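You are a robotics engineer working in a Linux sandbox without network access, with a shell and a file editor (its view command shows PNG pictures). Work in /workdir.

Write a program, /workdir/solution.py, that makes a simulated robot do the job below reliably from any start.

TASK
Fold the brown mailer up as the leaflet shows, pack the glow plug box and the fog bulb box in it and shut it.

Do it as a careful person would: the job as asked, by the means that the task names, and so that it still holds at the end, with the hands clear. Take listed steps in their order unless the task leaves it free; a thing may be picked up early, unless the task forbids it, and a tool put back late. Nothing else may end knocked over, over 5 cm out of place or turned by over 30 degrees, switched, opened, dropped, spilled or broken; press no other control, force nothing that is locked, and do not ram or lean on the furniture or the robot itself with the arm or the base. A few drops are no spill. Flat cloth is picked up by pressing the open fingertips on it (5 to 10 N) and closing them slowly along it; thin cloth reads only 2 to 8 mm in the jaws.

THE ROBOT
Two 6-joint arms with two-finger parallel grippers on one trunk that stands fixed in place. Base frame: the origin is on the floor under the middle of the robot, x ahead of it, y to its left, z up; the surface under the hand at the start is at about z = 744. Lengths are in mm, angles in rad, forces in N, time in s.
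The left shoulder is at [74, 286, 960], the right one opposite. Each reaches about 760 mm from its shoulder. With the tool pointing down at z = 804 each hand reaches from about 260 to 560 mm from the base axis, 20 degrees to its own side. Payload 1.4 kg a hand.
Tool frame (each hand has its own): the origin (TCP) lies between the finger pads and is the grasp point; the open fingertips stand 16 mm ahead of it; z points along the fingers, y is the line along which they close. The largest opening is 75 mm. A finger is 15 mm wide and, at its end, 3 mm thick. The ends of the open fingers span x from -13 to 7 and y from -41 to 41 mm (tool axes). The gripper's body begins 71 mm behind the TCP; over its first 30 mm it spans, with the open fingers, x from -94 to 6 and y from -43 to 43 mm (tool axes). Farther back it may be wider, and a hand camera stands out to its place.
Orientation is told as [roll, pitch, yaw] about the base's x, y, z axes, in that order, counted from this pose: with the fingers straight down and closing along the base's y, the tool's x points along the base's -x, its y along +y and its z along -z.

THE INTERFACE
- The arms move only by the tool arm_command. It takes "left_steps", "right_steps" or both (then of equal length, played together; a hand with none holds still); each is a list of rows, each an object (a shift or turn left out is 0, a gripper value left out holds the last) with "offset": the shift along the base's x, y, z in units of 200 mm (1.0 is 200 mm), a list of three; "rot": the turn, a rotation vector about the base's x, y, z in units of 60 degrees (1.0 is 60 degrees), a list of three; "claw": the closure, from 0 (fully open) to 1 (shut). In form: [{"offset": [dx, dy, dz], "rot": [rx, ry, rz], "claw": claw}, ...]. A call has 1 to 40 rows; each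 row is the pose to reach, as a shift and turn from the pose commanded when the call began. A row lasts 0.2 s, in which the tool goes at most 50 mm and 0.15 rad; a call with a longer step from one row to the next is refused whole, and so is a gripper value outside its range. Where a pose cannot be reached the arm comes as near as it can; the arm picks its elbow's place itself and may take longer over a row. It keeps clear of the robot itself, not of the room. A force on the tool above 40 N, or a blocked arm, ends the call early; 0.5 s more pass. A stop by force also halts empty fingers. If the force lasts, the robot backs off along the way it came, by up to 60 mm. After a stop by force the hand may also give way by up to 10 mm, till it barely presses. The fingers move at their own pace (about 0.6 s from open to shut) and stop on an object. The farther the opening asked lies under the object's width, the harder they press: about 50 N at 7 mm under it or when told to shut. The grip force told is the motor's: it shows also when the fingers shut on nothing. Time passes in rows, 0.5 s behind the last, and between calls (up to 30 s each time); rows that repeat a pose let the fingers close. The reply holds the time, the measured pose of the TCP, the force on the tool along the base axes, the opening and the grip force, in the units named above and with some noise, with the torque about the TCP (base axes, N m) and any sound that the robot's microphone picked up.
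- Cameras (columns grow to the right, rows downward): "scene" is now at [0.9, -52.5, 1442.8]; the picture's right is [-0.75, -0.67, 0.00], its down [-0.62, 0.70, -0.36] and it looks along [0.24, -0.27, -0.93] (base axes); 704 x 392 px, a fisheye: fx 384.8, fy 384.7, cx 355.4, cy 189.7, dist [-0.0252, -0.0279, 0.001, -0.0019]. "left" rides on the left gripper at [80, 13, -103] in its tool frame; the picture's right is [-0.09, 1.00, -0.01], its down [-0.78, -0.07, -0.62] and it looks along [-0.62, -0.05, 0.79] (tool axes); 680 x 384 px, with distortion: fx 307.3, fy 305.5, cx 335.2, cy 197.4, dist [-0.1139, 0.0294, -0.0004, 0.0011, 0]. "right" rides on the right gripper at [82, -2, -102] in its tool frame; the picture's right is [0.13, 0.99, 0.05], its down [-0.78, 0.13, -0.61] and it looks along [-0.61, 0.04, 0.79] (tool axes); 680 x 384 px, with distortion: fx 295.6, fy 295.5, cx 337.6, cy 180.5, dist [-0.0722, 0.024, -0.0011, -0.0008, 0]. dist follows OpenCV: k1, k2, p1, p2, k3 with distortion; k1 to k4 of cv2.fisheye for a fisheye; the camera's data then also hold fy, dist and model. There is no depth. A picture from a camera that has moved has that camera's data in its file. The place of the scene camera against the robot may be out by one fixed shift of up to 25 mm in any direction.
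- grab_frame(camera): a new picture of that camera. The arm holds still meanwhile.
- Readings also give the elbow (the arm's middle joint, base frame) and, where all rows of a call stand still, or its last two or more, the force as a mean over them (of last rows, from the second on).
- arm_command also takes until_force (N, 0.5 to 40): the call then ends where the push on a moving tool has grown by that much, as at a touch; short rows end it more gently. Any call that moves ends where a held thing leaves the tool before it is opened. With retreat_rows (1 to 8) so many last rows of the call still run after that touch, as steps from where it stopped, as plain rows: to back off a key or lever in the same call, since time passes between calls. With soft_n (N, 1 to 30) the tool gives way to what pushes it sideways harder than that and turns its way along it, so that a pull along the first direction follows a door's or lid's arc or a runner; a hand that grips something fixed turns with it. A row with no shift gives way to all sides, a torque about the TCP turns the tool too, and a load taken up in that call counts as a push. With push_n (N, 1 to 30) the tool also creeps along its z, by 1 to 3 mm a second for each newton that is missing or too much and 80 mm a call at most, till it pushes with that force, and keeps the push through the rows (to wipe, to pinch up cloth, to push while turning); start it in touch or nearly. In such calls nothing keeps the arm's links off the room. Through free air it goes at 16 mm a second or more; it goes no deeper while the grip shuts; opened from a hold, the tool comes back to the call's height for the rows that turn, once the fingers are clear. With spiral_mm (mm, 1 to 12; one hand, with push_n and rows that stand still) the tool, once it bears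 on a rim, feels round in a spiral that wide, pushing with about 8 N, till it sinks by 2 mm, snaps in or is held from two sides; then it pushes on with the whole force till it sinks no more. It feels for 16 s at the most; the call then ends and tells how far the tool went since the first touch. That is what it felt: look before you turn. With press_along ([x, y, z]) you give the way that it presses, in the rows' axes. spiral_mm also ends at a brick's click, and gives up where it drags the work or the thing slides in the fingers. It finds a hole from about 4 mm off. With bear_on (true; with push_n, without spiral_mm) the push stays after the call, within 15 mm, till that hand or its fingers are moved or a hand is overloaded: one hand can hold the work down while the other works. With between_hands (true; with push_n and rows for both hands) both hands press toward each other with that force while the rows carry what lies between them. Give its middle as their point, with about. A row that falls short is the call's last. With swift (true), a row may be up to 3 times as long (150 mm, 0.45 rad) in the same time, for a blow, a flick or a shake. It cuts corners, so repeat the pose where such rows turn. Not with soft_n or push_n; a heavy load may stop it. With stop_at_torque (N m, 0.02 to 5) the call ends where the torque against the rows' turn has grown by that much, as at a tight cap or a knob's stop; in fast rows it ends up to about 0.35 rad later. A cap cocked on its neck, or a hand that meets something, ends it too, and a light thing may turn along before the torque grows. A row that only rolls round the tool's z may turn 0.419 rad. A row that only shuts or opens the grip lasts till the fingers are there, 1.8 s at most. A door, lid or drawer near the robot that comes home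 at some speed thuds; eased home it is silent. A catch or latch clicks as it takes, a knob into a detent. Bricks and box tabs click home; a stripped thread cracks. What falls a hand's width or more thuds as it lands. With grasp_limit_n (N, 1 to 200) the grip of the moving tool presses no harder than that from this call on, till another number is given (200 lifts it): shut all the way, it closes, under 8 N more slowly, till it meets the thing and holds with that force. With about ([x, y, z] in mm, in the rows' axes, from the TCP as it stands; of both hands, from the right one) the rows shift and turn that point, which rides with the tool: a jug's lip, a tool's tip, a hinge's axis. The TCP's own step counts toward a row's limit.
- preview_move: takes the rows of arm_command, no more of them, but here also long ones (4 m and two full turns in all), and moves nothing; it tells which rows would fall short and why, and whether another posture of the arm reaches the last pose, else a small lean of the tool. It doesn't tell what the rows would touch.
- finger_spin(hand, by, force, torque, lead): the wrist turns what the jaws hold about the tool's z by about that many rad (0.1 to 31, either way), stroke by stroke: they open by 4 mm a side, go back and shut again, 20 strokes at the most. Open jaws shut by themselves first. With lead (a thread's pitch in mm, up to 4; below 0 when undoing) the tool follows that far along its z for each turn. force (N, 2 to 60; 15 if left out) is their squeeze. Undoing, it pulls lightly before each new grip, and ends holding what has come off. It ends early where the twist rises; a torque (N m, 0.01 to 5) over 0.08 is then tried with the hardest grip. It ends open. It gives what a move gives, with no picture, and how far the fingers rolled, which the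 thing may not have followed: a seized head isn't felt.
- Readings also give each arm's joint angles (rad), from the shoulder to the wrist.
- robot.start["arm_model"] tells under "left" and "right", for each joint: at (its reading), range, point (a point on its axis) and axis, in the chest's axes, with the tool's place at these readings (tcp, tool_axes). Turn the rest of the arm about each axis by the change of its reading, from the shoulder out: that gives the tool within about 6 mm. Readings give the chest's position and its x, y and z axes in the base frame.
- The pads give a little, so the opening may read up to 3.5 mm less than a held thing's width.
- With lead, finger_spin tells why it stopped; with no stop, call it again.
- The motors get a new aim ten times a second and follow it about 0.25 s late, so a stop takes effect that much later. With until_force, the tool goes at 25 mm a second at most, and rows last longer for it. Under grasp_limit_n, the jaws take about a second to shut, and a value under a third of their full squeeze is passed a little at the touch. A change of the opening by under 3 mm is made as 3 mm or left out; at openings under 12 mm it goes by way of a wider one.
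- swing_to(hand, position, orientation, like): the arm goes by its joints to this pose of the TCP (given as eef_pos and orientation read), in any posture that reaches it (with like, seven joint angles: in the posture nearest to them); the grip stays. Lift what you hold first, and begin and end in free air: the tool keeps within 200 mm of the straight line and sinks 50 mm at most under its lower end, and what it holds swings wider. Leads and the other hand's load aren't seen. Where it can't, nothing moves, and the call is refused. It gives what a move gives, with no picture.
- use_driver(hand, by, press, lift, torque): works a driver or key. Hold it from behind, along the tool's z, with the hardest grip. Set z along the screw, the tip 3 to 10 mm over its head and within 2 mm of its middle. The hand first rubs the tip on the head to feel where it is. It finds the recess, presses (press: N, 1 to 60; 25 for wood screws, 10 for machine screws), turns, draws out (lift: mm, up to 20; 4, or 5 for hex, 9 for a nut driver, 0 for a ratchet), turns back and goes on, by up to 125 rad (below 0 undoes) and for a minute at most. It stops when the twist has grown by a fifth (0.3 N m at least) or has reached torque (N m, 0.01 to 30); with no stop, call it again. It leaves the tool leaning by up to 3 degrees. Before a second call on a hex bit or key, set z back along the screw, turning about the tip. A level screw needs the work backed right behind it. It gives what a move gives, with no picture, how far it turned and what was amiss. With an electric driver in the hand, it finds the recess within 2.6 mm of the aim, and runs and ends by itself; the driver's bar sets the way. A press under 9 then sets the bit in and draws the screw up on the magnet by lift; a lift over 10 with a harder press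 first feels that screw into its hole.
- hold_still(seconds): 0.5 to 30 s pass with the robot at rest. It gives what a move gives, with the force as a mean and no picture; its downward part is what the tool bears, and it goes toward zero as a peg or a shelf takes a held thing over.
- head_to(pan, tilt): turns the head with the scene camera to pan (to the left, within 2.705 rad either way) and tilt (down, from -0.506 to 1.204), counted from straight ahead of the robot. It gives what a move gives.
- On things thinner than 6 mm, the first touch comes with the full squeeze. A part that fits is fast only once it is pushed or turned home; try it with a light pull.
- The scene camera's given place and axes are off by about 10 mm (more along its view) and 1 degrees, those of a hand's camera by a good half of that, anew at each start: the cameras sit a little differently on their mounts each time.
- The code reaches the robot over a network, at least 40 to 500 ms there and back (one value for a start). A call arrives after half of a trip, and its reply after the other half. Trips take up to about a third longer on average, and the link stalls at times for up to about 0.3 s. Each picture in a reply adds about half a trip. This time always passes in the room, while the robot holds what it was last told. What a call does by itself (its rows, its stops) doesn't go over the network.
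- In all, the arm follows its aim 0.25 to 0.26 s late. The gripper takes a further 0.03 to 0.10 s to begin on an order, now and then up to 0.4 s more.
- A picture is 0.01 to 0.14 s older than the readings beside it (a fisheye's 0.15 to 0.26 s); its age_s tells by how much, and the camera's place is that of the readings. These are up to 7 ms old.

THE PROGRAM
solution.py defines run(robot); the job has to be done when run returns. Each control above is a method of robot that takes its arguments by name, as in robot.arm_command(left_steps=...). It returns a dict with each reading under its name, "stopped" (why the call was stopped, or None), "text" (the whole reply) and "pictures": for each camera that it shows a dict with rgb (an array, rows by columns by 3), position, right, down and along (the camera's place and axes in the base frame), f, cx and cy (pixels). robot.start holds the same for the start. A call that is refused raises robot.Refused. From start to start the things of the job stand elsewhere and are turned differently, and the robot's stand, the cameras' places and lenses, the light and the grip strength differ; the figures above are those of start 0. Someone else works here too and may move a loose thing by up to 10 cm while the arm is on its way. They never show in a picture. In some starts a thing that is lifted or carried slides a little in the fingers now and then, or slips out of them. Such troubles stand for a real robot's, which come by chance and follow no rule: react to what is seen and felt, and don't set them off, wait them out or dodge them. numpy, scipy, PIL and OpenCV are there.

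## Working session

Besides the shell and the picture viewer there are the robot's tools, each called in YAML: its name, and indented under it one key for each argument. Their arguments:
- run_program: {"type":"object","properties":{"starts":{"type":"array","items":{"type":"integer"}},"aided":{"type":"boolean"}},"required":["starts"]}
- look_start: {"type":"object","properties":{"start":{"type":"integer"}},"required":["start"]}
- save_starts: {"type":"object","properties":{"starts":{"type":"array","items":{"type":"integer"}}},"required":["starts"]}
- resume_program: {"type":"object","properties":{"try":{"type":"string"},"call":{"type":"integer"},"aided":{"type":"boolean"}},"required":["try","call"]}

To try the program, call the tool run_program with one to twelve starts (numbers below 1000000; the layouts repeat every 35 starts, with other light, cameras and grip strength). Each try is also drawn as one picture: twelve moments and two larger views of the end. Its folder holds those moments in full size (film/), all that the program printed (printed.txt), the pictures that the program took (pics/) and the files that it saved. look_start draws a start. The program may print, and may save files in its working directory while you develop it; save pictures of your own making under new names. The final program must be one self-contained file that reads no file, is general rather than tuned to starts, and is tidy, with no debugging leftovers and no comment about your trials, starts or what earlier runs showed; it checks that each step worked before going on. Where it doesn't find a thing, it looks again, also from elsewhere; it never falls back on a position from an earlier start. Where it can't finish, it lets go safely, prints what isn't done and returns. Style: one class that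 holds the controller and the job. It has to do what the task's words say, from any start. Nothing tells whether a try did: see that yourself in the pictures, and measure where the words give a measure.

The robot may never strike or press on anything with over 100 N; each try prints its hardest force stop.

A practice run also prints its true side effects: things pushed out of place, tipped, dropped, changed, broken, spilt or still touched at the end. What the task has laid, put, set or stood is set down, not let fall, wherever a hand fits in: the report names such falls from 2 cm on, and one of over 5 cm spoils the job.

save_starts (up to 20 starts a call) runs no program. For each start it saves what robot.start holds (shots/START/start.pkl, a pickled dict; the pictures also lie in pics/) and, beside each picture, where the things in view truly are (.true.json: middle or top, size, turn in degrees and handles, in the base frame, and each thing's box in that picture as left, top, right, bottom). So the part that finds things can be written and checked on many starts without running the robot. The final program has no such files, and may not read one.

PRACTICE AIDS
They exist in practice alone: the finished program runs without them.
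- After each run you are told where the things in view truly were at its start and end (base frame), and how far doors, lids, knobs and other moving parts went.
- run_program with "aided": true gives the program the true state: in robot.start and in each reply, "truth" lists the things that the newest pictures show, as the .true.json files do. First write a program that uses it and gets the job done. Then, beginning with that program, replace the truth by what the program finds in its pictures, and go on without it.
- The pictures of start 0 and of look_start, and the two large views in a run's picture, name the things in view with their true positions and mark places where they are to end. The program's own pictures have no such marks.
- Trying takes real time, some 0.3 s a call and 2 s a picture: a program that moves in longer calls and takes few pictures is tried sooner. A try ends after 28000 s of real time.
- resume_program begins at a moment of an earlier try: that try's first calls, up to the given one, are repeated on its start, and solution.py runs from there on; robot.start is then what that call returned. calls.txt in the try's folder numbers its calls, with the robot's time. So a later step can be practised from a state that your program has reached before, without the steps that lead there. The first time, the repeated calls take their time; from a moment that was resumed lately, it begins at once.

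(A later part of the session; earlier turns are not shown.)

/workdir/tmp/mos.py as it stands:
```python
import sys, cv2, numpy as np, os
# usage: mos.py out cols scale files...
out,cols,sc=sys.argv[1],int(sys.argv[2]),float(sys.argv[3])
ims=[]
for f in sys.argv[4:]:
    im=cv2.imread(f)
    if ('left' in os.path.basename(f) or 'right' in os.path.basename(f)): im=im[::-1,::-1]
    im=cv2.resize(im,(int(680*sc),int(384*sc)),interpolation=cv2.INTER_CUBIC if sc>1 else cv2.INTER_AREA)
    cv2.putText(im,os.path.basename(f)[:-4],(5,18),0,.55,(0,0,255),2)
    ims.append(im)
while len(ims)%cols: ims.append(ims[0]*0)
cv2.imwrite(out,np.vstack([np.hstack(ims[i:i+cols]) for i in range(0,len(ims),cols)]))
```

View /workdir/tmp/a.png

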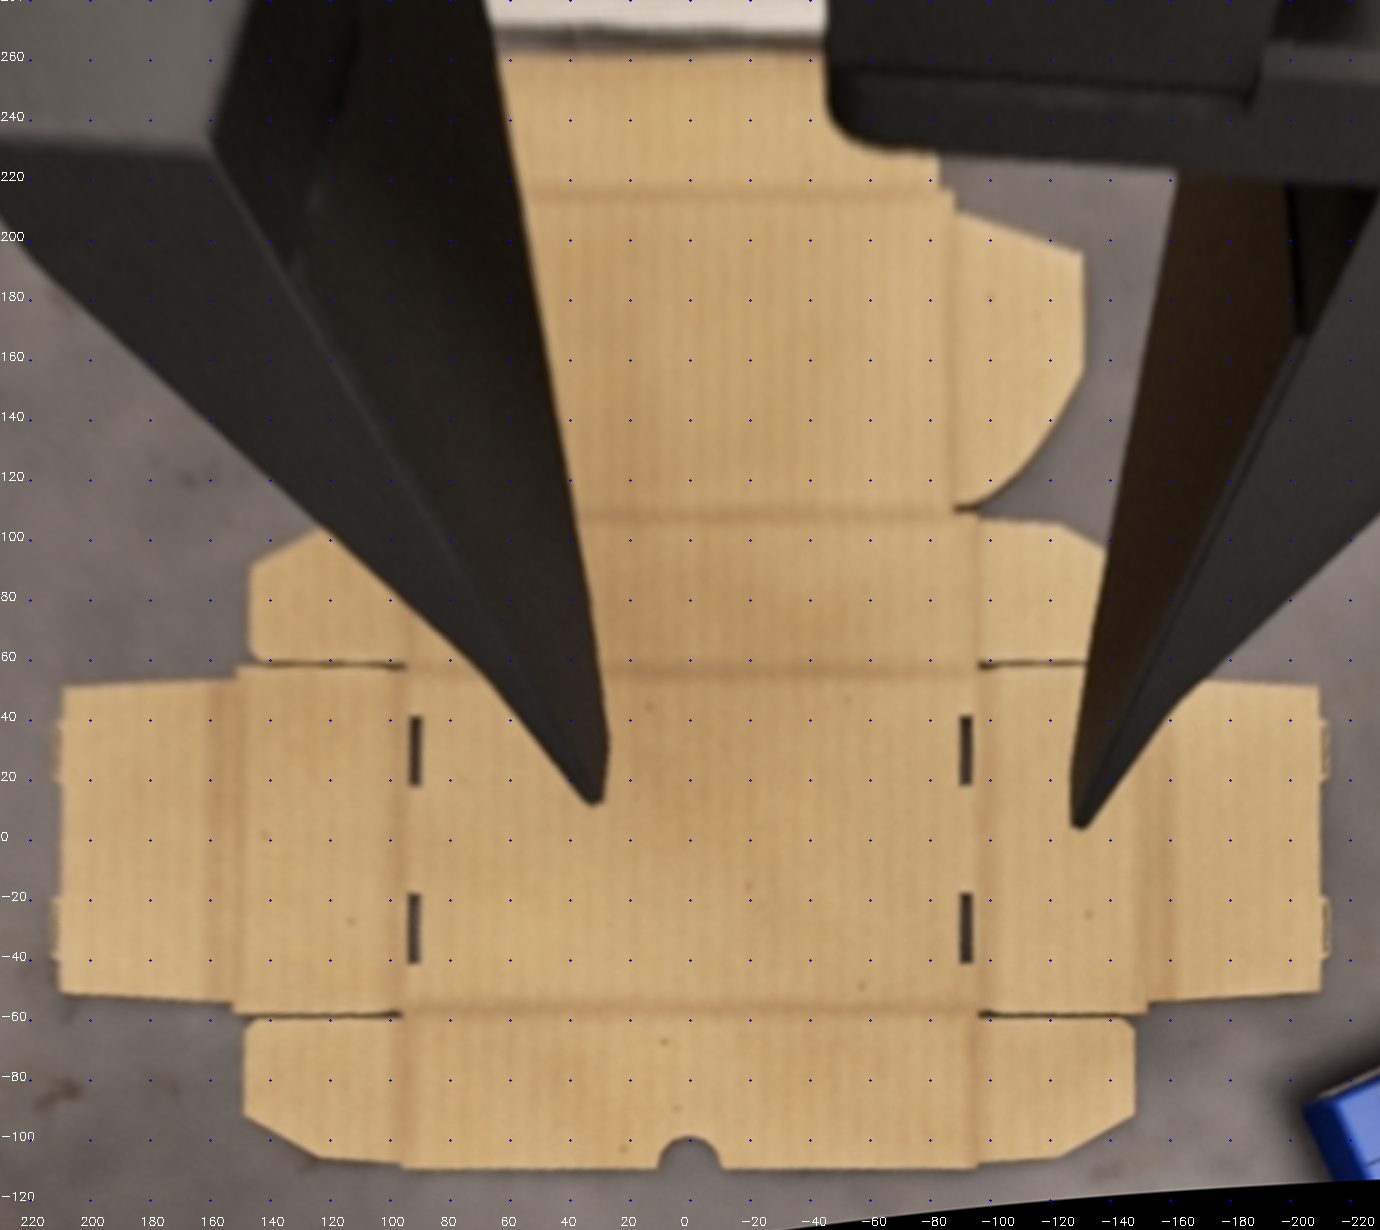

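```bash
cd /workdir; cat > dev/base1.py <<'E'
import numpy as np, cv2, pickle
from scipy.spatial.transform import Rotation as Rot
np.set_printoptions(precision=1,suppress=True,linewidth=200)
DOWN=np.diag([-1.,1.,-1.]); HANDS=('left','right'); SIDE={'left':1,'right':-1}
def rpy(r,p,y): return Rot.from_euler('xyz',[r,p,y]).as_matrix()@DOWN
def rv(v): return Rot.from_rotvec(v).as_matrix()
def ori(yaw=0,tilt=0,toward=0):
    t=np.radians(toward)
    return rv(np.radians(tilt)*np.array([np.sin(t),-np.cos(t),0]))@rv([0,0,np.radians(yaw)])@DOWN
LO=np.array([-2.58,-1.536,.035,-1.536,-1.536,-2.059]); HI=np.array([2.58,2.059,3.054,1.536,1.536,2.059])
def ik(h,p,R):
    w=p-166.3*R[:,2]-44*R[:,0]-[60,300*SIDE[h],960]
    a=np.arctan2(w[1],w[0])
    f,ps,ch=Rot.from_matrix(rv([0,0,-a])@R@DOWN).as_euler('YXZ')
    r=np.hypot(w[0],w[1])-20+74*np.sin(f); z=w[2]+74*np.cos(f)
    l2=np.hypot(245,60); c=(r*r+z*z-264**2-l2**2)/(2*264*l2)
    e=np.arccos(np.clip(c,-1,1)); q2=np.arctan2(r,z)-np.arctan2(l2*np.sin(e),264+l2*np.cos(e)); q3=e+np.arctan2(60,245)
    q=np.array([a,q2,q3,f+np.pi-q2-q3,ps,ch])
    return q,min((q-LO).min(),(HI-q).min(),e-.15 if c<1 else 1-c-.15)
TIP=np.array([0,0,16.])
class Ctl:
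    def __init__(s,robot):
        s.r=robot; s.last=robot.start; s.cmd={h:s.meas(h) for h in HANDS}; s.f=open('log.txt','w'); s.rec=[]; s.T={}; s.n=0; s.note(robot.start,0)
    def log(s,*a): print(*a,file=s.f,flush=True)
    def note(s,r,k=1):
        s.n+=k
        for t in r.get('truth',[]): s.T[t['name'].replace('brown mailer','').strip() or 'M']=t
        s.fresh=[t['name'].replace('brown mailer','').strip() for t in r.get('truth',[])]
        if 'time_s' in r: s.last=r
        s.rec.append(dict({k:v for k,v in r.items() if k!='pictures'},cmd=dict(s.cmd),n=s.n))
        ex=[l for l in r['text'].split('\n') if not l.startswith(('left_','right_','chest','head','time_s','left joints','right joints','taken'))]
        if ex: s.log('   !!',ex)
        return r
    def done(s): pickle.dump(s.rec,open('rec.pkl','wb'))
    def ang(s):
        m=s.T.get('M')
        return (f"M{m['centre']} {m['yaw']:.0f}/{m['tilt']} " if m else '')+' '.join(''.join(w[0] for w in k.split())+'=%.0f'%s.T[k]['now'] for k in sorted(s.fresh) if 'now' in s.T.get(k,{}) and abs(s.T[k]['now'])>.5)
    def meas(s,h):
        R=rpy(*s.last[h+'_orientation']); return np.array(s.last[h+'_eef_pos'],float)+R@TIP,R
    def pic(s,*cams):
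        for c in cams:
            r=s.note(s.r.grab_frame(camera=c)); s.rec[-1]['pic']=(c,r['pictures'][c]); s.rec[-1]['state']={k:v for k,v in s.last.items() if k!='pictures'}
    def hold(s,t):
        s.note(s.r.hold_still(seconds=t)); s.log(s.n,'hold',t,s.ang())
    def move(s,claw=None,v=40,w=.13,wait=0,**kw):
        """left/right: pose or list of poses (tip position, R)"""
        tg={h:kw.pop(h) for h in HANDS if h in kw}
        tg={h:(t if isinstance(t,list) else [t]) for h,t in tg.items()}
        cur={h:s.cmd[h] for h in tg}; rows={h:[] for h in tg}
        for k in range(len(next(iter(tg.values())))):
            n=1; d={}
            for h in tg:
                p,R=tg[h][k]; R=cur[h][1] if R is None else R
                dp=np.array(p)-cur[h][0]; dr=Rot.from_matrix(R@cur[h][1].T).as_rotvec(); d[h]=(dp,dr)
                n=max(n,int(np.ceil(np.linalg.norm(dp)/v)),int(np.ceil(np.linalg.norm(dr)/w)))
            for h,(dp,dr) in d.items():
                rows[h]+=[(cur[h][0]+dp*(i+1)/n,rv(dr*(i+1)/n)@cur[h][1]) for i in range(n)]; cur[h]=rows[h][-1]
        for h in tg:
            rows[h]+=rows[h][-1:]*wait
            m=min(ik(h,p-R@TIP,R)[1] for p,R in rows[h])
            if m<0: s.log('   UNREACHABLE',h,m)
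        for k in range(0,len(rows[h]),40):
            for h in tg:
                p0,R0=s.cmd[h]; cl=claw.get(h) if isinstance(claw,dict) else claw
                kw[h+'_steps']=[dict(offset=list((p-R@TIP-p0+R0@TIP)/200),rot=list(Rot.from_matrix(R@R0.T).as_rotvec()/np.radians(60)),**({} if cl is None else {'claw':cl})) for p,R in rows[h][k:k+40]]
            r=s.r.arm_command(**kw); s.last=r
            bad=r['stopped'] or 'out of reach' in r['text']
            for h in tg: s.cmd[h]=s.meas(h) if bad else rows[h][k:k+40][-1]
            s.note(r)
            for h in tg:
                p,R=s.meas(h)
                s.log(s.n,h[0],s.cmd[h][0],'e',p-s.cmd[h][0],np.degrees(Rot.from_matrix(R@s.cmd[h][1].T).as_rotvec()),'F',s.last[h+'_wrist_force'],'w',s.last[h+'_gripper_width'],r['stopped'] or '',s.ang())
            if bad: break
        return r
    def rel(s,h,d,**kw): return s.move(**{h:(s.cmd[h][0]+d,None)},**kw)
def run(robot):
    c=Ctl(robot)
    try: main(c)
    finally: c.done()
E
cat dev/base1.py > solution.py; cat >> solution.py <<'E'
def main(c):
    M=np.array([429.3,-73.3,747.7])
    c.move(left=([300,330,930],ori()),right=([300,-380,930],ori()),claw=1)
    c.note(c.r.head_to(pan=-0.1,tilt=1.0)); c.pic('scene')
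    c.move(left=(M+[0,40,40],ori(0,20,-90)),right=(M+[10,-228,40],ori(90,25,90)))
    c.pic('scene','left','right')
    c.move(left=(M+[0,40,18],None),right=(M+[10,-228,18],None),v=8,wait=2)
    for k in range(9):
        c.move(left=(M+[0,40,15-3*k],None),right=(M+[10,-228,15-3*k],None),wait=3)
    for k in range(3):
        c.hold(2); c.log(c.meas('left')[0],c.last['left_wrist_force'],c.meas('right')[0],c.last['right_wrist_force'])
    c.pic('scene','left','right')
    c.hold(.5)
E
```

```text
(no output)
```

run_program:
  starts: [10]
  aided: true

```text
start 10: the program ran to its end; ended at 33 s after 24 calls; force stops 0; side effects: pk mailer is still touched; picture: runs/006_start10/film.png
truly, at the start (base frame, mm): brown mailer middle [429.0, -73.0, 749.0], turned -90.0 degrees; glow plug box middle [341.0, -331.0, 760.0], turned 115.0 degrees; brown mailer inside top [433.0, -73.0, 751.0], turned -90.0 degrees; fog bulb box middle [407.0, 386.0, 761.0], turned -118.0 degrees; brown mailer right front ear middle [348.0, -193.0, 749.0], turned to -0.0 degrees (shut 90.0, open 0.0); brown mailer left front ear middle [347.0, 46.0, 749.0], turned to -0.0 degrees (shut 90.0, open 0.0); brown mailer right outer wall middle [430.0, -198.0, 749.0], turned to -0.0 degrees (shut 90.0, open 0.0); brown mailer right wall top middle [430.0, -228.0, 749.0], turned to 0.0 degrees (shut 90.0, open 0.0); brown mailer right inner wall middle [430.0, -258.0, 749.0], turned to 0.0 degrees (shut 90.0, open 0.0); brown mailer left inner wall middle [429.0, 111.0, 749.0], turned to 0.0 degrees (shut 90.0, open 0.0); brown mailer left wall top middle [429.0, 81.0, 749.0], turned to 0.0 degrees (shut 90.0, open 0.0); brown mailer left outer wall middle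 [429.0, 52.0, 749.0], turned to -0.0 degrees (shut 90.0, open 0.0); brown mailer front wall middle [347.0, -74.0, 749.0], turned to 0.0 degrees (shut 90.0, open 0.0); brown mailer right back ear middle [511.0, -193.0, 749.0], turned to 0.0 degrees (shut 90.0, open 0.0); brown mailer left back ear middle [511.0, 46.0, 749.0], turned to 0.0 degrees (shut 90.0, open 0.0); brown mailer back wall middle [512.0, -73.0, 749.0], turned to -0.0 degrees (shut 90.0, open 0.0)
truly, at the end (base frame, mm): brown mailer middle [429.0, -74.0, 749.0], turned -90.0 degrees; glow plug box middle [341.0, -331.0, 760.0], turned 115.0 degrees; brown mailer inside top [433.0, -74.0, 751.0], turned -90.0 degrees; brown mailer right inner wall middle [430.0, -258.0, 749.0], turned to -0.0 degrees (shut 90.0, open 0.0); brown mailer left outer wall middle [429.0, 51.0, 749.0], turned to 0.0 degrees (shut 90.0, open 0.0); brown mailer right wall top middle [430.0, -228.0, 749.0], turned to -0.0 degrees (shut 90.0, open 0.0); brown mailer back wall middle [512.0, -73.0, 749.0], turned to 0.0 degrees (shut 90.0, open 0.0); brown mailer front wall middle [347.0, -74.0, 749.0], turned to 0.0 degrees (shut 90.0, open 0.0); brown mailer left wall top middle [429.0, 81.0, 749.0], turned to -0.0 degrees (shut 90.0, open 0.0); brown mailer left back ear middle [511.0, 46.0, 749.0], turned to 0.0 degrees (shut 90.0, open 0.0); brown mailer left front ear middle [347.0, 46.0, 749.0], turned to 0.0 degrees (shut 90.0, open 0.0); brown mailer right outer wall middle [430.0, -199.0, 749.0], turned to 0.0 degrees (shut 90.0, open 0.0); brown mailer left inner wall middle [429.0, 111.0, 749.0], turned to -0.0 degrees (shut 90.0, open 0.0); brown mailer right back ear middle [511.0, -193.0, 749.0], turned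 to 0.0 degrees (shut 90.0, open 0.0); brown mailer right front ear middle [348.0, -193.0, 749.0], turned to 0.0 degrees (shut 90.0, open 0.0); brown mailer lid middle [594.0, -73.0, 749.0], turned to -0.0 degrees (shut 90.0, open 0.0)
truly, parts that move: brown mailer right front ear turns from 90 (shut) to 0 (open) degrees: -0 at the start, -0 to -0 on the way, 0 at the end; brown mailer left front ear turns from 90 (shut) to 0 (open) degrees: -0 at the start, -0 to -0 on the way, 0 at the end; brown mailer right outer wall turns from 90 (shut) to 0 (open) degrees: -0 at the start, -0 to -0 on the way, 0 at the end; brown mailer right wall top turns from 90 (shut) to 0 (open) degrees: 0 at the start, 0 to 0 on the way, -0 at the end; brown mailer right inner wall turns from 90 (shut) to 0 (open) degrees: 0 at the start, 0 to 0 on the way, -0 at the end; brown mailer left inner wall turns from 90 (shut) to 0 (open) degrees: 0 at the start, 0 to 0 on the way, -0 at the end; brown mailer left wall top turns from 90 (shut) to 0 (open) degrees: 0 at the start, 0 to 0 on the way, -0 at the end; brown mailer left outer wall turns from 90 (shut) to 0 (open) degrees: -0 at the start, -0 to -0 on the way, 0 at the end
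```

```bash
cd /workdir; cat > tmp/last.sh <<'E'
ls -d /workdir/runs/* | sort -V | tail -1
E
D=$(sh tmp/last.sh); ls $D; cat $D/log.txt; python3 tmp/mos.py tmp/a.png 2 1 $(ls $D/pics/*.png | tail -n 6)
```

```text
calls.txt
film
film.png
log.txt
pics
printed.txt
rec.pkl
solution.py
1 l [300. 330. 930.] e [-0.5 -1.8  0.4] [0.3 0.5 1.7] F [1.6, 0.9, -0.2] w 0.0  M[429.0, -73.0, 749.0] -90/0 
1 r [ 300. -380.  930.] e [-2.1  1.4  1.7] [ 0.1  0.4 -1.3] F [-0.3, 0.5, 0.6] w 0.0  M[429.0, -73.0, 749.0] -90/0 
4 l [429.3 -33.3 787.7] e [1.3 1.6 0.7] [ 0.5 -0.9 -0.6] F [-3.1, 1.9, 0.1] w 0.0  M[429.0, -73.0, 749.0] -90/0 
4 r [ 439.3 -301.3  787.7] e [ 0.2 -2.8  1.1] [-0.7  0.  -1. ] F [-3.1, 0.9, 1.0] w 0.0  M[429.0, -73.0, 749.0] -90/0 
8 l [429.3 -33.3 765.7] e [0.1 1.6 1.6] [ 0.3 -0.4 -0.3] F [-0.7, 0.3, 0.9] w 0.0  M[429.0, -73.0, 749.0] -90/0 
8 r [ 439.3 -301.3  765.7] e [-1.1 -1.7  1.3] [-0.5  0.2 -0.2] F [-0.8, -0.4, 0.6] w 0.0  M[429.0, -73.0, 749.0] -90/0 
9 l [429.3 -33.3 762.7] e [0.4 0.8 1.7] [ 0.3 -0.4 -0.4] F [-0.3, -0.5, 0.9] w 0.0  M[429.0, -73.0, 749.0] -90/0 
9 r [ 439.3 -301.3  762.7] e [-0.8 -1.9  1.9] [-0.5  0.2 -0.2] F [0.2, 0.5, 1.8] w 0.0  M[429.0, -73.0, 749.0] -90/0 
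10 l [429.3 -33.3 759.7] e [-0.   1.6  1.1] [ 0.3 -0.4 -0.3] F [-3.3, 2.4, 0.9] w 0.0  M[429.0, -73.0, 749.0] -90/0 
10 r [ 439.3 -301.3  759.7] e [-0.6 -1.9  1.1] [-0.5  0.2 -0.2] F [-0.6, 0.1, 1.7] w 0.0  M[429.0, -73.0, 749.0] -90/0 
11 l [429.3 -33.3 756.7] e [0.3 1.5 1.9] [ 0.3 -0.3 -0.3] F [-1.9, 0.3, 1.4] w 0.0  M[429.0, -73.0, 749.0] -90/0 
11 r [ 439.3 -301.3  756.7] e [-0.5 -1.8  1.4] [-0.5  0.2 -0.2] F [-0.2, -0.9, 1.2] w 0.0  M[429.0, -73.0, 749.0] -90/0 
12 l [429.3 -33.3 753.7] e [0.1 1.1 1.3] [ 0.3 -0.3 -0.3] F [-0.2, -0.5, 0.8] w 0.0  M[429.0, -73.0, 749.0] -90/0 
12 r [ 439.3 -301.3  753.7] e [-1.1 -2.1  1. ] [-0.5  0.3 -0.3] F [-0.7, 0.6, 1.5] w 0.0  M[429.0, -73.0, 749.0] -90/0 
13 l [429.3 -33.3 750.7] e [-0.1  1.7  2.6] [ 0.2 -0.2 -0.3] F [-1.5, 0.4, 3.1] w 0.0  M[429.0, -73.0, 749.0] -90/0 
13 r [ 439.3 -301.3  750.7] e [-0.7 -2.   1.7] [-0.5  0.2 -0.2] F [-0.3, 0.0, 1.0] w 0.0  M[429.0, -73.0, 749.0] -90/0 
14 l [429.3 -33.3 747.7] e [-1.1  0.6  4.9] [-0.2  0.1 -0.4] F [-1.0, 1.5, 5.3] w 0.0  M[429.0, -73.0, 749.0] -90/0 
14 r [ 439.3 -301.3  747.7] e [-0.  -2.1  2.1] [-0.5  0.2 -0.2] F [-0.5, 0.3, 1.0] w 0.0  M[429.0, -73.0, 749.0] -90/0 
15 l [429.3 -33.3 744.7] e [-2.1 -0.1  7.3] [-0.6  0.5 -0.4] F [-1.1, 3.2, 8.2] w 0.0  M[429.0, -73.0, 749.0] -90/0 
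15 r [ 439.3 -301.3  744.7] e [-1.2 -2.   2.8] [-0.5  0.3 -0.2] F [-1.0, -0.5, 2.0] w 0.0  M[429.0, -73.0, 749.0] -90/0 
16 l [429.3 -33.3 741.7] e [-2.2 -0.1  9.4] [-0.8  0.7 -0.4] F [-2.9, 4.7, 11.1] w 0.0  M[429.0, -73.0, 749.0] -90/0 
16 r [ 439.3 -301.3  741.7] e [-1.3 -1.8  4.8] [-0.5  0.4 -0.2] F [-3.2, -0.8, 12.7] w 0.0  M[429.0, -73.0, 749.0] -90/0 
17 l [429.3 -33.3 738.7] e [-2.3 -0.4 12. ] [-0.9  0.9 -0.4] F [0.1, 5.8, 15.1] w 0.0  M[429.0, -73.0, 749.0] -90/0 
17 r [ 439.3 -301.3  738.7] e [-1.6 -1.6  7.4] [-0.3  0.4 -0.3] F [-2.3, -2.3, 18.0] w 0.0  M[429.0, -73.0, 749.0] -90/0 
18 hold 2 M[429.0, -73.0, 749.0] -90/0 
[427.  -33.7 750.7] [-0.9, 5.6, 14.7] [ 437.7 -302.9  746.1] [-2.6, -1.9, 17.6]
19 hold 2 M[429.0, -74.0, 749.0] -90/0 
[427.  -33.7 750.7] [-0.2, 6.5, 15.7] [ 437.7 -302.9  746.1] [-2.3, -1.5, 17.5]
20 hold 2 M[429.0, -74.0, 749.0] -90/0 
[427.  -33.7 750.7] [-1.1, 5.9, 15.1] [ 437.7 -302.9  746.1] [-2.7, -2.0, 17.8]
24 hold 0.5 M[429.0, -74.0, 749.0] -90/0 
```

View /workdir/tmp/a.png

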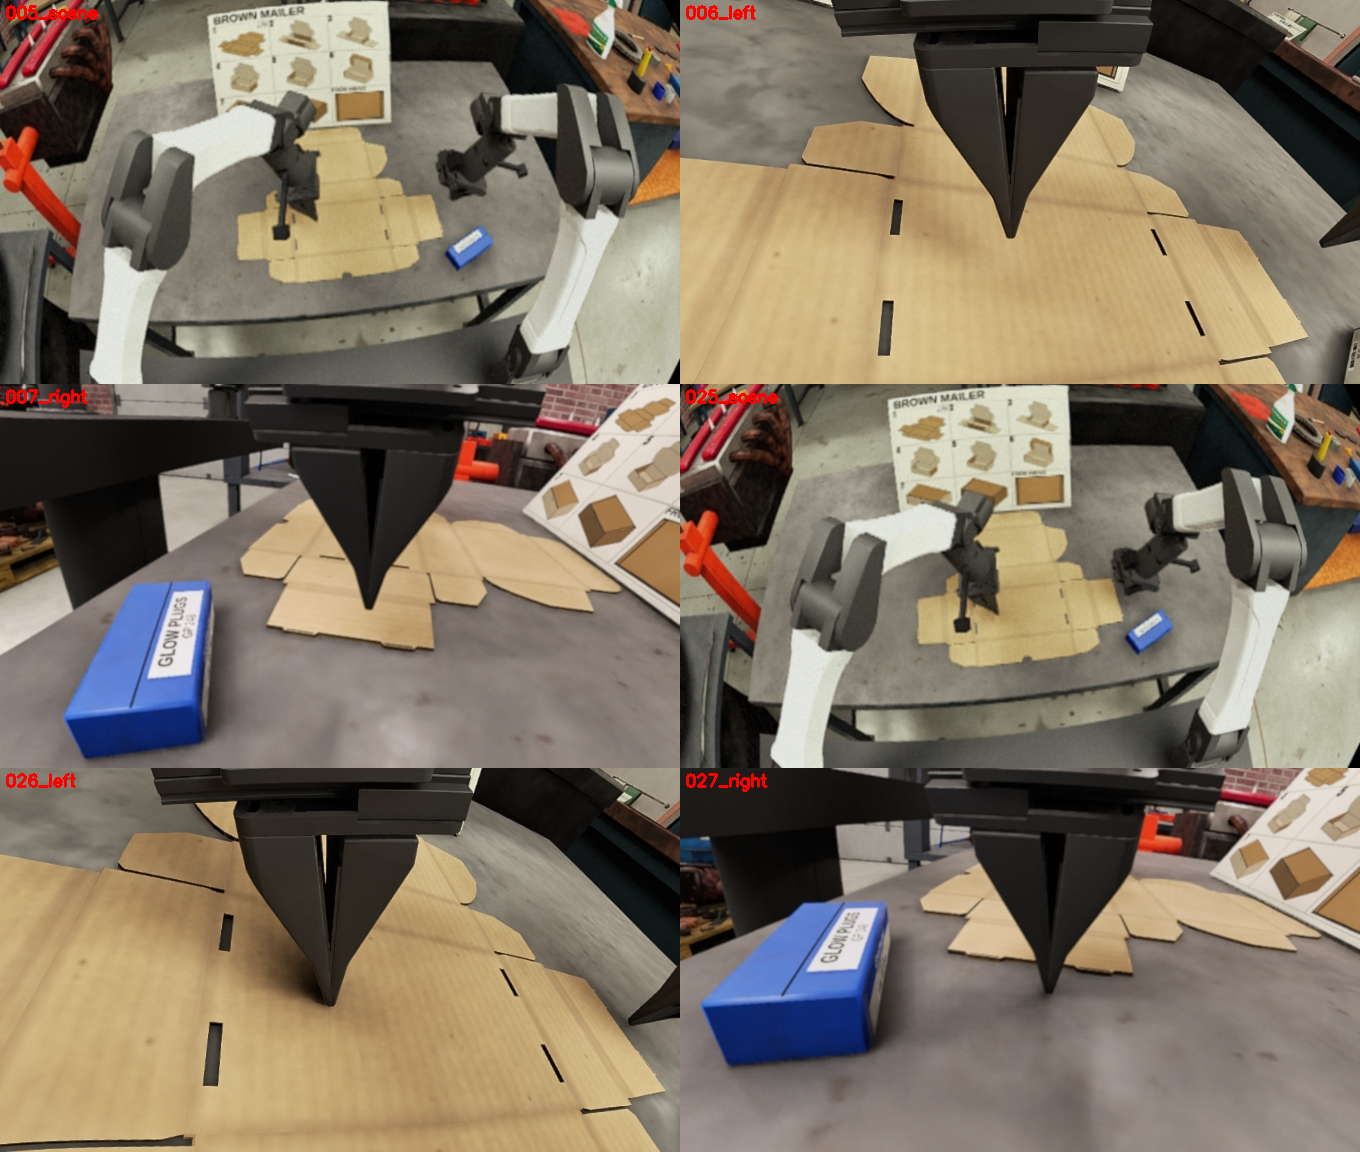

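```bash
cd /workdir; cat dev/base1.py > solution.py; cat >> solution.py <<'E'
def main(c):
    M=np.array([429.3,-73.3,747.7])
    c.move(left=([300,330,930],ori()),right=([300,-380,930],ori()),claw=1)
    c.note(c.r.head_to(pan=-0.1,tilt=1.0))
    c.move(left=(M+[0,40,20],ori(0,20,-90)),right=(M+[0,-228,20],ori(90,25,90)))
    c.move(left=(M+[0,40,-8],None),right=(M+[0,-228,-3.5],None),v=8,wait=2)
    c.pic('left')
    for y in range(-220,-199,3):
        c.move(right=(M+[0,y,-3.5],None),wait=1)
    for z in range(0,40,4):
        c.move(right=(M+[0,-202+z*z/200,z],None),wait=1)
        if z==12: c.pic('right','left')
    c.pic('scene','right','left')
    for y in range(-185,-90,10):
        c.move(right=(M+[0,y,36],None),v=5,wait=1)
    c.pic('right','left')
    c.move(right=(M+[0,-230,30],None),v=20,wait=1)
    c.move(right=(M+[0,-240,30],None),v=20,wait=1)
    c.hold(2);c.hold(10)
E
cat > tmp/show.sh <<'E'
# show.sh npics [from log line]
cd /workdir; D=$(sh tmp/last.sh); echo $D; tail -n +${2:-1} $D/log.txt | cut -c1-260; python3 tmp/mos.py tmp/a.png 2 1 $(ls $D/pics/*.png | tail -n +4| tail -n $1); tail -5 $D/printed.txt; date
E
```

```text
(no output)
```

run_program:
  starts: [10]
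  aided: true

```text
start 10: the program ran to its end; ended at 60 s after 43 calls; force stops 0; side effects: pk mailer is still touched; picture: runs/007_start10/film.png
truly, at the start (base frame, mm): brown mailer middle [429.0, -73.0, 749.0], turned -90.0 degrees; glow plug box middle [341.0, -331.0, 760.0], turned 115.0 degrees; brown mailer inside top [433.0, -73.0, 751.0], turned -90.0 degrees; fog bulb box middle [407.0, 386.0, 761.0], turned -118.0 degrees; brown mailer right front ear middle [348.0, -193.0, 749.0], turned to -0.0 degrees (shut 90.0, open 0.0); brown mailer left front ear middle [347.0, 46.0, 749.0], turned to -0.0 degrees (shut 90.0, open 0.0); brown mailer right outer wall middle [430.0, -198.0, 749.0], turned to -0.0 degrees (shut 90.0, open 0.0); brown mailer right wall top middle [430.0, -228.0, 749.0], turned to 0.0 degrees (shut 90.0, open 0.0); brown mailer right inner wall middle [430.0, -258.0, 749.0], turned to 0.0 degrees (shut 90.0, open 0.0); brown mailer left inner wall middle [429.0, 111.0, 749.0], turned to 0.0 degrees (shut 90.0, open 0.0); brown mailer left wall top middle [429.0, 81.0, 749.0], turned to 0.0 degrees (shut 90.0, open 0.0); brown mailer left outer wall middle [429.0, 52.0, 749.0], turned to -0.0 degrees (shut 90.0, open 0.0); brown mailer front wall middle [347.0, -74.0, 749.0], turned to 0.0 degrees (shut 90.0, open 0.0); brown mailer right back ear middle [511.0, -193.0, 749.0], turned to 0.0 degrees (shut 90.0, open 0.0); brown mailer left back ear middle [511.0, 46.0, 749.0], turned to 0.0 degrees (shut 90.0, open 0.0); brown mailer back wall middle [512.0, -73.0, 749.0], turned to -0.0 degrees (shut 90.0, open 0.0)
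truly, at the end (base frame, mm): brown mailer middle [429.0, -74.0, 749.0], turned -90.0 degrees; glow plug box middle [341.0, -331.0, 760.0], turned 115.0 degrees; brown mailer inside top [433.0, -74.0, 751.0], turned -90.0 degrees; brown mailer left outer wall middle [429.0, 51.0, 749.0], turned to 0.0 degrees (shut 90.0, open 0.0); brown mailer right inner wall middle [430.0, -258.0, 749.0], turned to -0.0 degrees (shut 90.0, open 0.0); brown mailer back wall middle [512.0, -74.0, 749.0], turned to 0.0 degrees (shut 90.0, open 0.0); brown mailer front wall middle [346.0, -74.0, 749.0], turned to 0.0 degrees (shut 90.0, open 0.0); brown mailer right wall top middle [430.0, -229.0, 749.0], turned to -0.0 degrees (shut 90.0, open 0.0); brown mailer left wall top middle [429.0, 81.0, 749.0], turned to -0.0 degrees (shut 90.0, open 0.0); brown mailer left back ear middle [510.0, 46.0, 749.0], turned to 0.0 degrees (shut 90.0, open 0.0); brown mailer left front ear middle [347.0, 45.0, 749.0], turned to 0.0 degrees (shut 90.0, open 0.0); brown mailer right outer wall middle [430.0, -199.0, 749.0], turned to 0.0 degrees (shut 90.0, open 0.0); brown mailer left inner wall middle [429.0, 110.0, 749.0], turned to -0.0 degrees (shut 90.0, open 0.0); brown mailer right front ear middle [348.0, -194.0, 749.0], turned to -0.0 degrees (shut 90.0, open 0.0); brown mailer right back ear middle [511.0, -193.0, 749.0], turned to 0.0 degrees (shut 90.0, open 0.0); brown mailer lid middle [594.0, -73.0, 749.0], turned to -0.0 degrees (shut 90.0, open 0.0)
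truly, parts that move: brown mailer right front ear turns from 90 (shut) to 0 (open) degrees: -0 at the start, -0 to -0 on the way, -0 at the end; brown mailer left front ear turns from 90 (shut) to 0 (open) degrees: -0 at the start, -0 to -0 on the way, 0 at the end; brown mailer right outer wall turns from 90 (shut) to 0 (open) degrees: -0 at the start, -0 to -0 on the way, 0 at the end; brown mailer right wall top turns from 90 (shut) to 0 (open) degrees: 0 at the start, 0 to 0 on the way, -0 at the end; brown mailer right inner wall turns from 90 (shut) to 0 (open) degrees: 0 at the start, 0 to 0 on the way, -0 at the end; brown mailer left inner wall turns from 90 (shut) to 0 (open) degrees: 0 at the start, 0 to 0 on the way, -0 at the end; brown mailer left wall top turns from 90 (shut) to 0 (open) degrees: 0 at the start, 0 to 0 on the way, -0 at the end; brown mailer left outer wall turns from 90 (shut) to 0 (open) degrees: -0 at the start, -0 to -0 on the way, 0 at the end
```

```bash
sh /workdir/tmp/show.sh 6 5
```

```text
/workdir/runs/007_start10
4 l [429.3 -33.3 739.7] e [-2.3  1.1 11. ] [-0.7  1.  -0.4] F [1.3, 5.1, 15.7] w 0.0  M[429.0, -73.0, 749.0] -90/0 
4 r [ 429.3 -301.3  744.2] e [-2.5 -1.9  3. ] [-0.4  0.7 -0.6] F [-2.1, -0.9, 6.1] w 0.0  M[429.0, -73.0, 749.0] -90/0 
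6 r [ 429.3 -293.3  744.2] e [-2.8 -8.9  2.6] [-1.9  0.8 -0.2] F [-0.7, -5.6, 11.7] w 0.0  M[429.0, -73.0, 749.0] -90/0 
7 r [ 429.3 -290.3  744.2] e [ -2.7 -11.7   2.6] [-2.7  0.9 -0.2] F [0.6, -6.9, 12.0] w 0.0  M[429.0, -73.0, 749.0] -90/0 
8 r [ 429.3 -287.3  744.2] e [ -2.4 -14.3   2.5] [-3.3  0.6 -0.2] F [-0.8, -7.1, 12.1] w 0.0  M[429.0, -73.0, 749.0] -90/0 
9 r [ 429.3 -284.3  744.2] e [ -2.5 -17.1   2.5] [-4.   0.8 -0.2] F [0.7, -7.2, 13.2] w 0.0  M[429.0, -73.0, 749.0] -90/0 
10 r [ 429.3 -281.3  744.2] e [ -2.4 -20.1   2.3] [-4.8  0.8 -0.3] F [-0.1, -7.7, 13.6] w 0.0  M[429.0, -74.0, 749.0] -90/0 
11 r [ 429.3 -278.3  744.2] e [ -2.4 -22.8   2. ] [-5.6  0.7 -0.3] F [-1.0, -9.1, 14.5] w 0.0  M[429.0, -74.0, 749.0] -90/0 
12 r [ 429.3 -275.3  744.2] e [ -2.6 -25.5   1.9] [-6.5  0.8 -0.3] F [-0.8, -10.1, 15.1] w 0.0  M[429.0, -74.0, 749.0] -90/0 
13 r [ 429.3 -275.3  747.7] e [ -2.1 -24.   -1. ] [-6.3  0.6 -0.3] F [0.6, -8.2, 8.8] w 0.0  M[429.0, -74.0, 749.0] -90/0 
14 r [ 429.3 -275.2  751.7] e [-1.3 -2.8 -2. ] [-0.6  0.3  0. ] F [0.9, -0.7, -1.0] w 0.0  M[429.0, -74.0, 749.0] -90/0 
15 r [ 429.3 -275.   755.7] e [-0.  -2.3 -3. ] [-0.5 -0.   0.1] F [-0.4, 0.5, -1.1] w 0.0  M[429.0, -74.0, 749.0] -90/0 
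16 r [ 429.3 -274.6  759.7] e [ 0.1 -2.4 -2.6] [-0.5 -0.1  0.1] F [0.0, -0.9, -1.1] w 0.0  M[429.0, -74.0, 749.0] -90/0 
19 r [ 429.3 -274.   763.7] e [ 0.7 -2.1 -2.3] [-0.5 -0.2  0.2] F [0.8, -0.6, -1.7] w 0.0  M[429.0, -74.0, 749.0] -90/0 
20 r [ 429.3 -273.3  767.7] e [-0.1 -2.3 -2.7] [-0.5 -0.1  0.1] F [1.1, -0.4, -0.9] w 0.0  M[429.0, -74.0, 749.0] -90/0 
21 r [ 429.3 -272.4  771.7] e [ 0.2 -2.5 -1.9] [-0.5 -0.2  0.2] F [-0.6, -0.2, -0.8] w 0.0  M[429.0, -74.0, 749.0] -90/0 
22 r [ 429.3 -271.4  775.7] e [-0.2 -2.6 -2.5] [-0.5 -0.1  0.1] F [-0.4, 0.0, -0.4] w 0.0  M[429.0, -74.0, 749.0] -90/0 
23 r [ 429.3 -270.2  779.7] e [ 0.4 -2.4 -2.9] [-0.5 -0.1  0.1] F [1.0, 0.4, -0.7] w 0.0  M[429.0, -74.0, 749.0] -90/0 
24 r [ 429.3 -268.8  783.7] e [ 0.1 -2.2 -2.7] [-0.5 -0.2  0.2] F [0.3, -0.6, -1.3] w 0.0  M[429.0, -74.0, 749.0] -90/0 
28 r [ 429.3 -258.3  783.7] e [-1.7 -2.3 -2.3] [-0.5  0.5  0.2] F [3.9, -0.6, -0.9] w 0.0  M[429.0, -74.0, 749.0] -90/0 
29 r [ 429.3 -248.3  783.7] e [-1.8 -1.9 -1.6] [-0.4  0.5  0.2] F [1.5, -0.8, -0.6] w 0.0  M[429.0, -74.0, 749.0] -90/0 
30 r [ 429.3 -238.3  783.7] e [-1.9 -1.7 -2. ] [-0.4  0.6  0.3] F [1.1, 0.2, -2.2] w 0.0  M[429.0, -74.0, 749.0] -90/0 
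31 r [ 429.3 -228.3  783.7] e [-1.7 -2.3 -1.7] [-0.4  0.6  0.2] F [0.6, -0.7, -0.6] w 0.0  M[429.0, -74.0, 749.0] -90/0 
32 r [ 429.3 -218.3  783.7] e [-1.4 -1.5 -1.9] [-0.3  0.4  0.2] F [2.3, 0.3, -1.4] w 0.0  M[429.0, -74.0, 749.0] -90/0 
33 r [ 429.3 -208.3  783.7] e [-2.5 -1.5 -1.8] [-0.2  0.6  0.3] F [1.8, -1.1, -1.2] w 0.0  M[429.0, -74.0, 749.0] -90/0 
34 r [ 429.3 -198.3  783.7] e [-2.8 -1.5 -1.3] [-0.1  0.6  0.3] F [0.6, 0.4, -0.5] w 0.0  M[429.0, -74.0, 749.0] -90/0 
35 r [ 429.3 -188.3  783.7] e [-2.5 -0.6 -0.8] [0.1 0.5 0.2] F [-0.3, -0.6, -1.4] w 0.0  M[429.0, -74.0, 749.0] -90/0 
36 r [ 429.3 -178.3  783.7] e [-2.4 -0.6  0.1] [0.2 0.3 0.2] F [-1.2, -0.9, 0.2] w 0.0  M[429.0, -74.0, 749.0] -90/0 
37 r [ 429.3 -168.3  783.7] e [-2.1 -0.2  0.9] [0.4 0.3 0.2] F [-2.7, -0.6, 0.3] w 0.0  M[429.0, -74.0, 749.0] -90/0 
40 r [ 429.3 -303.3  777.7] e [ 1.4 -1.3  0.8] [-0.4 -0.3 -0.6] F [-2.3, -0.1, 0.9] w 0.0  M[429.0, -74.0, 749.0] -90/0 
41 r [ 429.3 -313.3  777.7] e [ 0.5 -0.6  0.7] [-0.3 -0.2 -0.5] F [-3.2, 1.2, 0.0] w 0.0  M[429.0, -74.0, 749.0] -90/0 
42 hold 2 M[429.0, -74.0, 749.0] -90/0 
43 hold 10 M[429.0, -74.0, 749.0] -90/0 
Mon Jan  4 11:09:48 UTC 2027
```

View /workdir/tmp/a.png

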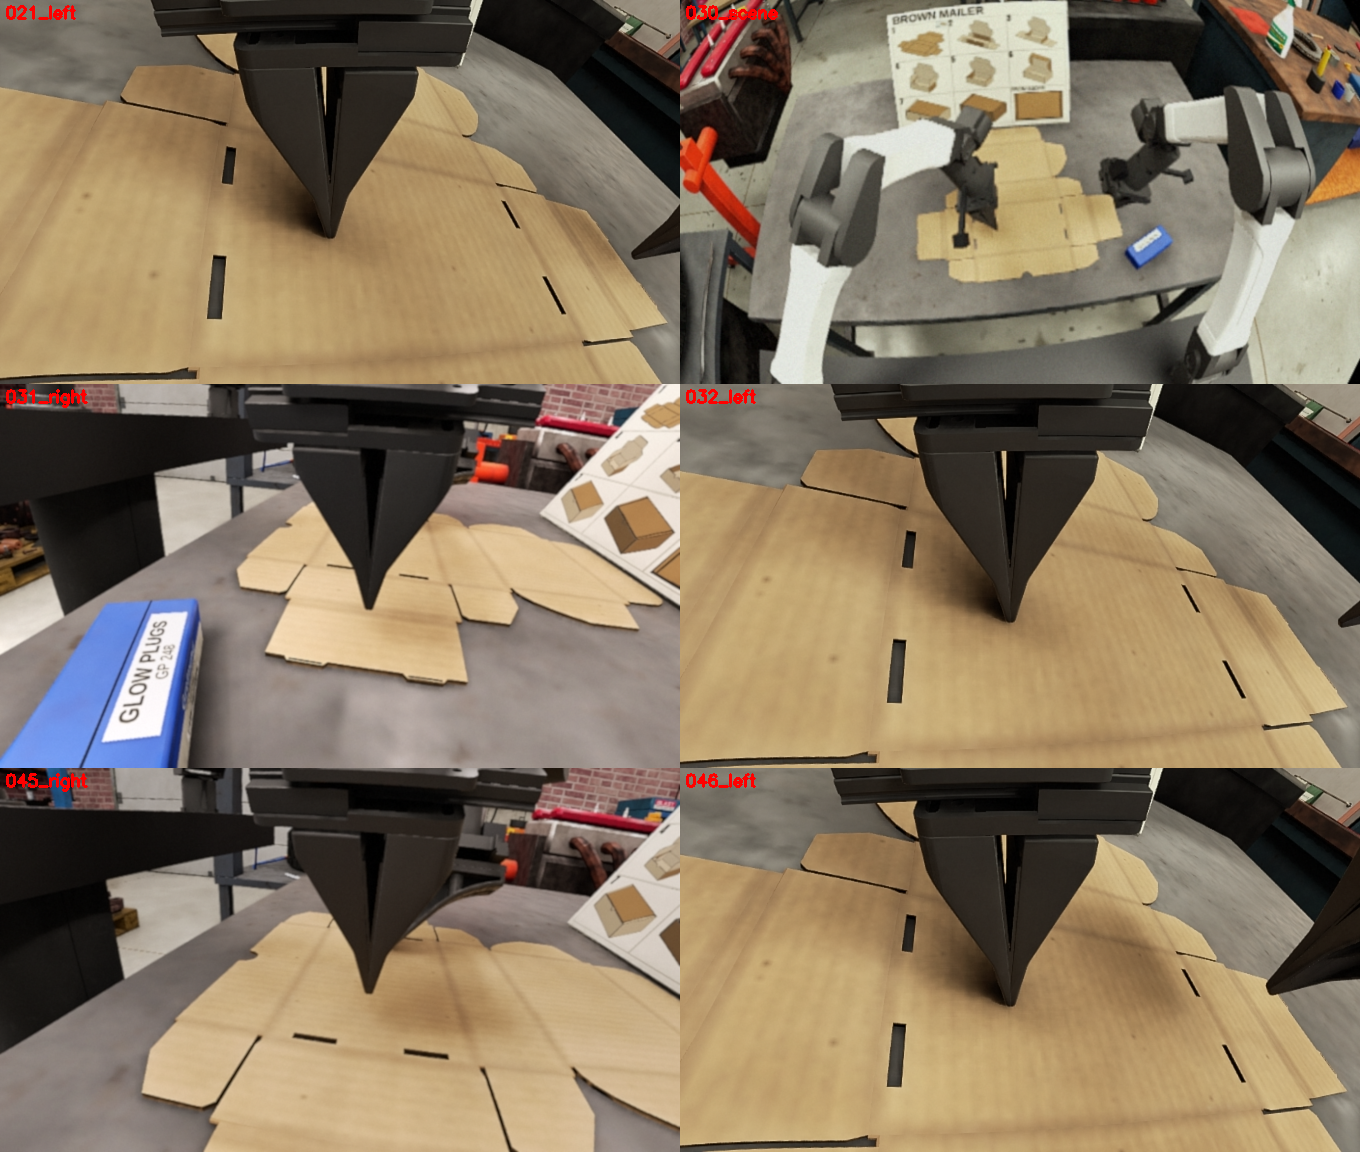

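```bash
cd /workdir; cat dev/base1.py > solution.py; cat >> solution.py <<'E'
def main(c):
    M=np.array([429.3,-73.3,747.7])
    c.move(left=([300,330,930],ori()),right=([300,-380,930],ori()),claw={'left':1,'right':0})
    c.note(c.r.head_to(pan=-0.1,tilt=1.0))
    R=ori(0,8,90); A=R@[0,37.5,0]   # tip centre relative to the outer pad's tip
    c.move(left=(M+[0,50,20],ori(0,25,-90)),right=(M+A+[0,-217,20],R))
    c.move(left=(M+[0,50,-8],None),right=(M+A+[0,-217,4],None),v=8,wait=2)
    c.pic('left')
    z=4
    while c.last['right_wrist_force'][2]<4:
        z-=2; c.move(right=(M+A+[0,-217,z],None),wait=2)
    z0=(c.meas('right')[0]-A-M)[2]
    c.pic('right')
    for y in range(-217,-190,5):
        c.move(right=(M+A+[0,y,z0-.3],None),wait=1)
    c.pic('right')
    for z in range(4,40,4):
        c.move(right=(M+A+[0,-192+z*z/200,z0+z],None),wait=1)
        if z==12: c.pic('right','left')
    c.pic('right','left')
    c.move(right=(M+A+[0,-240,30],None),v=20,wait=1)
    c.hold(2);c.hold(10)
E
```

```text
(no output)
```

run_program:
  starts: [10]
  aided: true

```text
start 10: the program ran to its end; ended at 48 s after 34 calls; force stops 0; side effects: pk mailer is still touched; picture: runs/008_start10/film.png
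truly, at the start (base frame, mm): brown mailer middle [429.0, -73.0, 749.0], turned -90.0 degrees; glow plug box middle [341.0, -331.0, 760.0], turned 115.0 degrees; brown mailer inside top [433.0, -73.0, 751.0], turned -90.0 degrees; fog bulb box middle [407.0, 386.0, 761.0], turned -118.0 degrees; brown mailer right front ear middle [348.0, -193.0, 749.0], turned to -0.0 degrees (shut 90.0, open 0.0); brown mailer left front ear middle [347.0, 46.0, 749.0], turned to -0.0 degrees (shut 90.0, open 0.0); brown mailer right outer wall middle [430.0, -198.0, 749.0], turned to -0.0 degrees (shut 90.0, open 0.0); brown mailer right wall top middle [430.0, -228.0, 749.0], turned to 0.0 degrees (shut 90.0, open 0.0); brown mailer right inner wall middle [430.0, -258.0, 749.0], turned to 0.0 degrees (shut 90.0, open 0.0); brown mailer left inner wall middle [429.0, 111.0, 749.0], turned to 0.0 degrees (shut 90.0, open 0.0); brown mailer left wall top middle [429.0, 81.0, 749.0], turned to 0.0 degrees (shut 90.0, open 0.0); brown mailer left outer wall middle [429.0, 52.0, 749.0], turned to -0.0 degrees (shut 90.0, open 0.0); brown mailer front wall middle [347.0, -74.0, 749.0], turned to 0.0 degrees (shut 90.0, open 0.0); brown mailer right back ear middle [511.0, -193.0, 749.0], turned to 0.0 degrees (shut 90.0, open 0.0); brown mailer left back ear middle [511.0, 46.0, 749.0], turned to 0.0 degrees (shut 90.0, open 0.0); brown mailer back wall middle [512.0, -73.0, 749.0], turned to -0.0 degrees (shut 90.0, open 0.0)
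truly, at the end (base frame, mm): brown mailer middle [429.0, -76.0, 749.0], turned -90.0 degrees; glow plug box middle [341.0, -331.0, 760.0], turned 115.0 degrees; brown mailer inside top [433.0, -76.0, 751.0], turned -90.0 degrees; brown mailer right inner wall middle [430.0, -260.0, 749.0], turned to 0.0 degrees (shut 90.0, open 0.0); brown mailer left outer wall middle [429.0, 49.0, 749.0], turned to 0.0 degrees (shut 90.0, open 0.0); brown mailer right wall top middle [430.0, -231.0, 749.0], turned to -0.1 degrees (shut 90.0, open 0.0); brown mailer left wall top middle [428.0, 79.0, 749.0], turned to -0.0 degrees (shut 90.0, open 0.0); brown mailer right outer wall middle [430.0, -201.0, 749.0], turned to 0.1 degrees (shut 90.0, open 0.0); brown mailer left back ear middle [510.0, 44.0, 749.0], turned to 0.0 degrees (shut 90.0, open 0.0); brown mailer left front ear middle [347.0, 43.0, 749.0], turned to 0.0 degrees (shut 90.0, open 0.0); brown mailer back wall middle [512.0, -75.0, 749.0], turned to 0.0 degrees (shut 90.0, open 0.0); brown mailer front wall middle [347.0, -76.0, 749.0], turned to 0.0 degrees (shut 90.0, open 0.0); brown mailer left inner wall middle [428.0, 108.0, 749.0], turned to -0.0 degrees (shut 90.0, open 0.0); brown mailer right front ear middle [348.0, -196.0, 749.0], turned to 0.0 degrees (shut 90.0, open 0.0); brown mailer right back ear middle [512.0, -195.0, 749.0], turned to 0.0 degrees (shut 90.0, open 0.0); brown mailer left lid wing middle [594.0, 31.0, 749.0], turned to 0.0 degrees (shut 90.0, open 0.0)
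truly, parts that move: brown mailer right front ear turns from 90 (shut) to 0 (open) degrees: -0 at the start, -0 to -0 on the way, 0 at the end; brown mailer left front ear turns from 90 (shut) to 0 (open) degrees: -0 at the start, -0 to -0 on the way, 0 at the end; brown mailer right outer wall turns from 90 (shut) to 0 (open) degrees: -0 at the start, -0 to 6.8 on the way, 0.1 at the end; brown mailer right wall top turns from 90 (shut) to 0 (open) degrees: 0 at the start, -0.1 to 11.2 on the way, -0.1 at the end; brown mailer right inner wall turns from 90 (shut) to 0 (open) degrees: 0 at the start, 0 to 10.5 on the way, 0 at the end; brown mailer left inner wall turns from 90 (shut) to 0 (open) degrees: 0 at the start, 0 to 0 on the way, -0 at the end; brown mailer left wall top turns from 90 (shut) to 0 (open) degrees: 0 at the start, 0 to 0 on the way, -0 at the end; brown mailer left outer wall turns from 90 (shut) to 0 (open) degrees: -0 at the start, -0 to -0 on the way, 0 at the end
```

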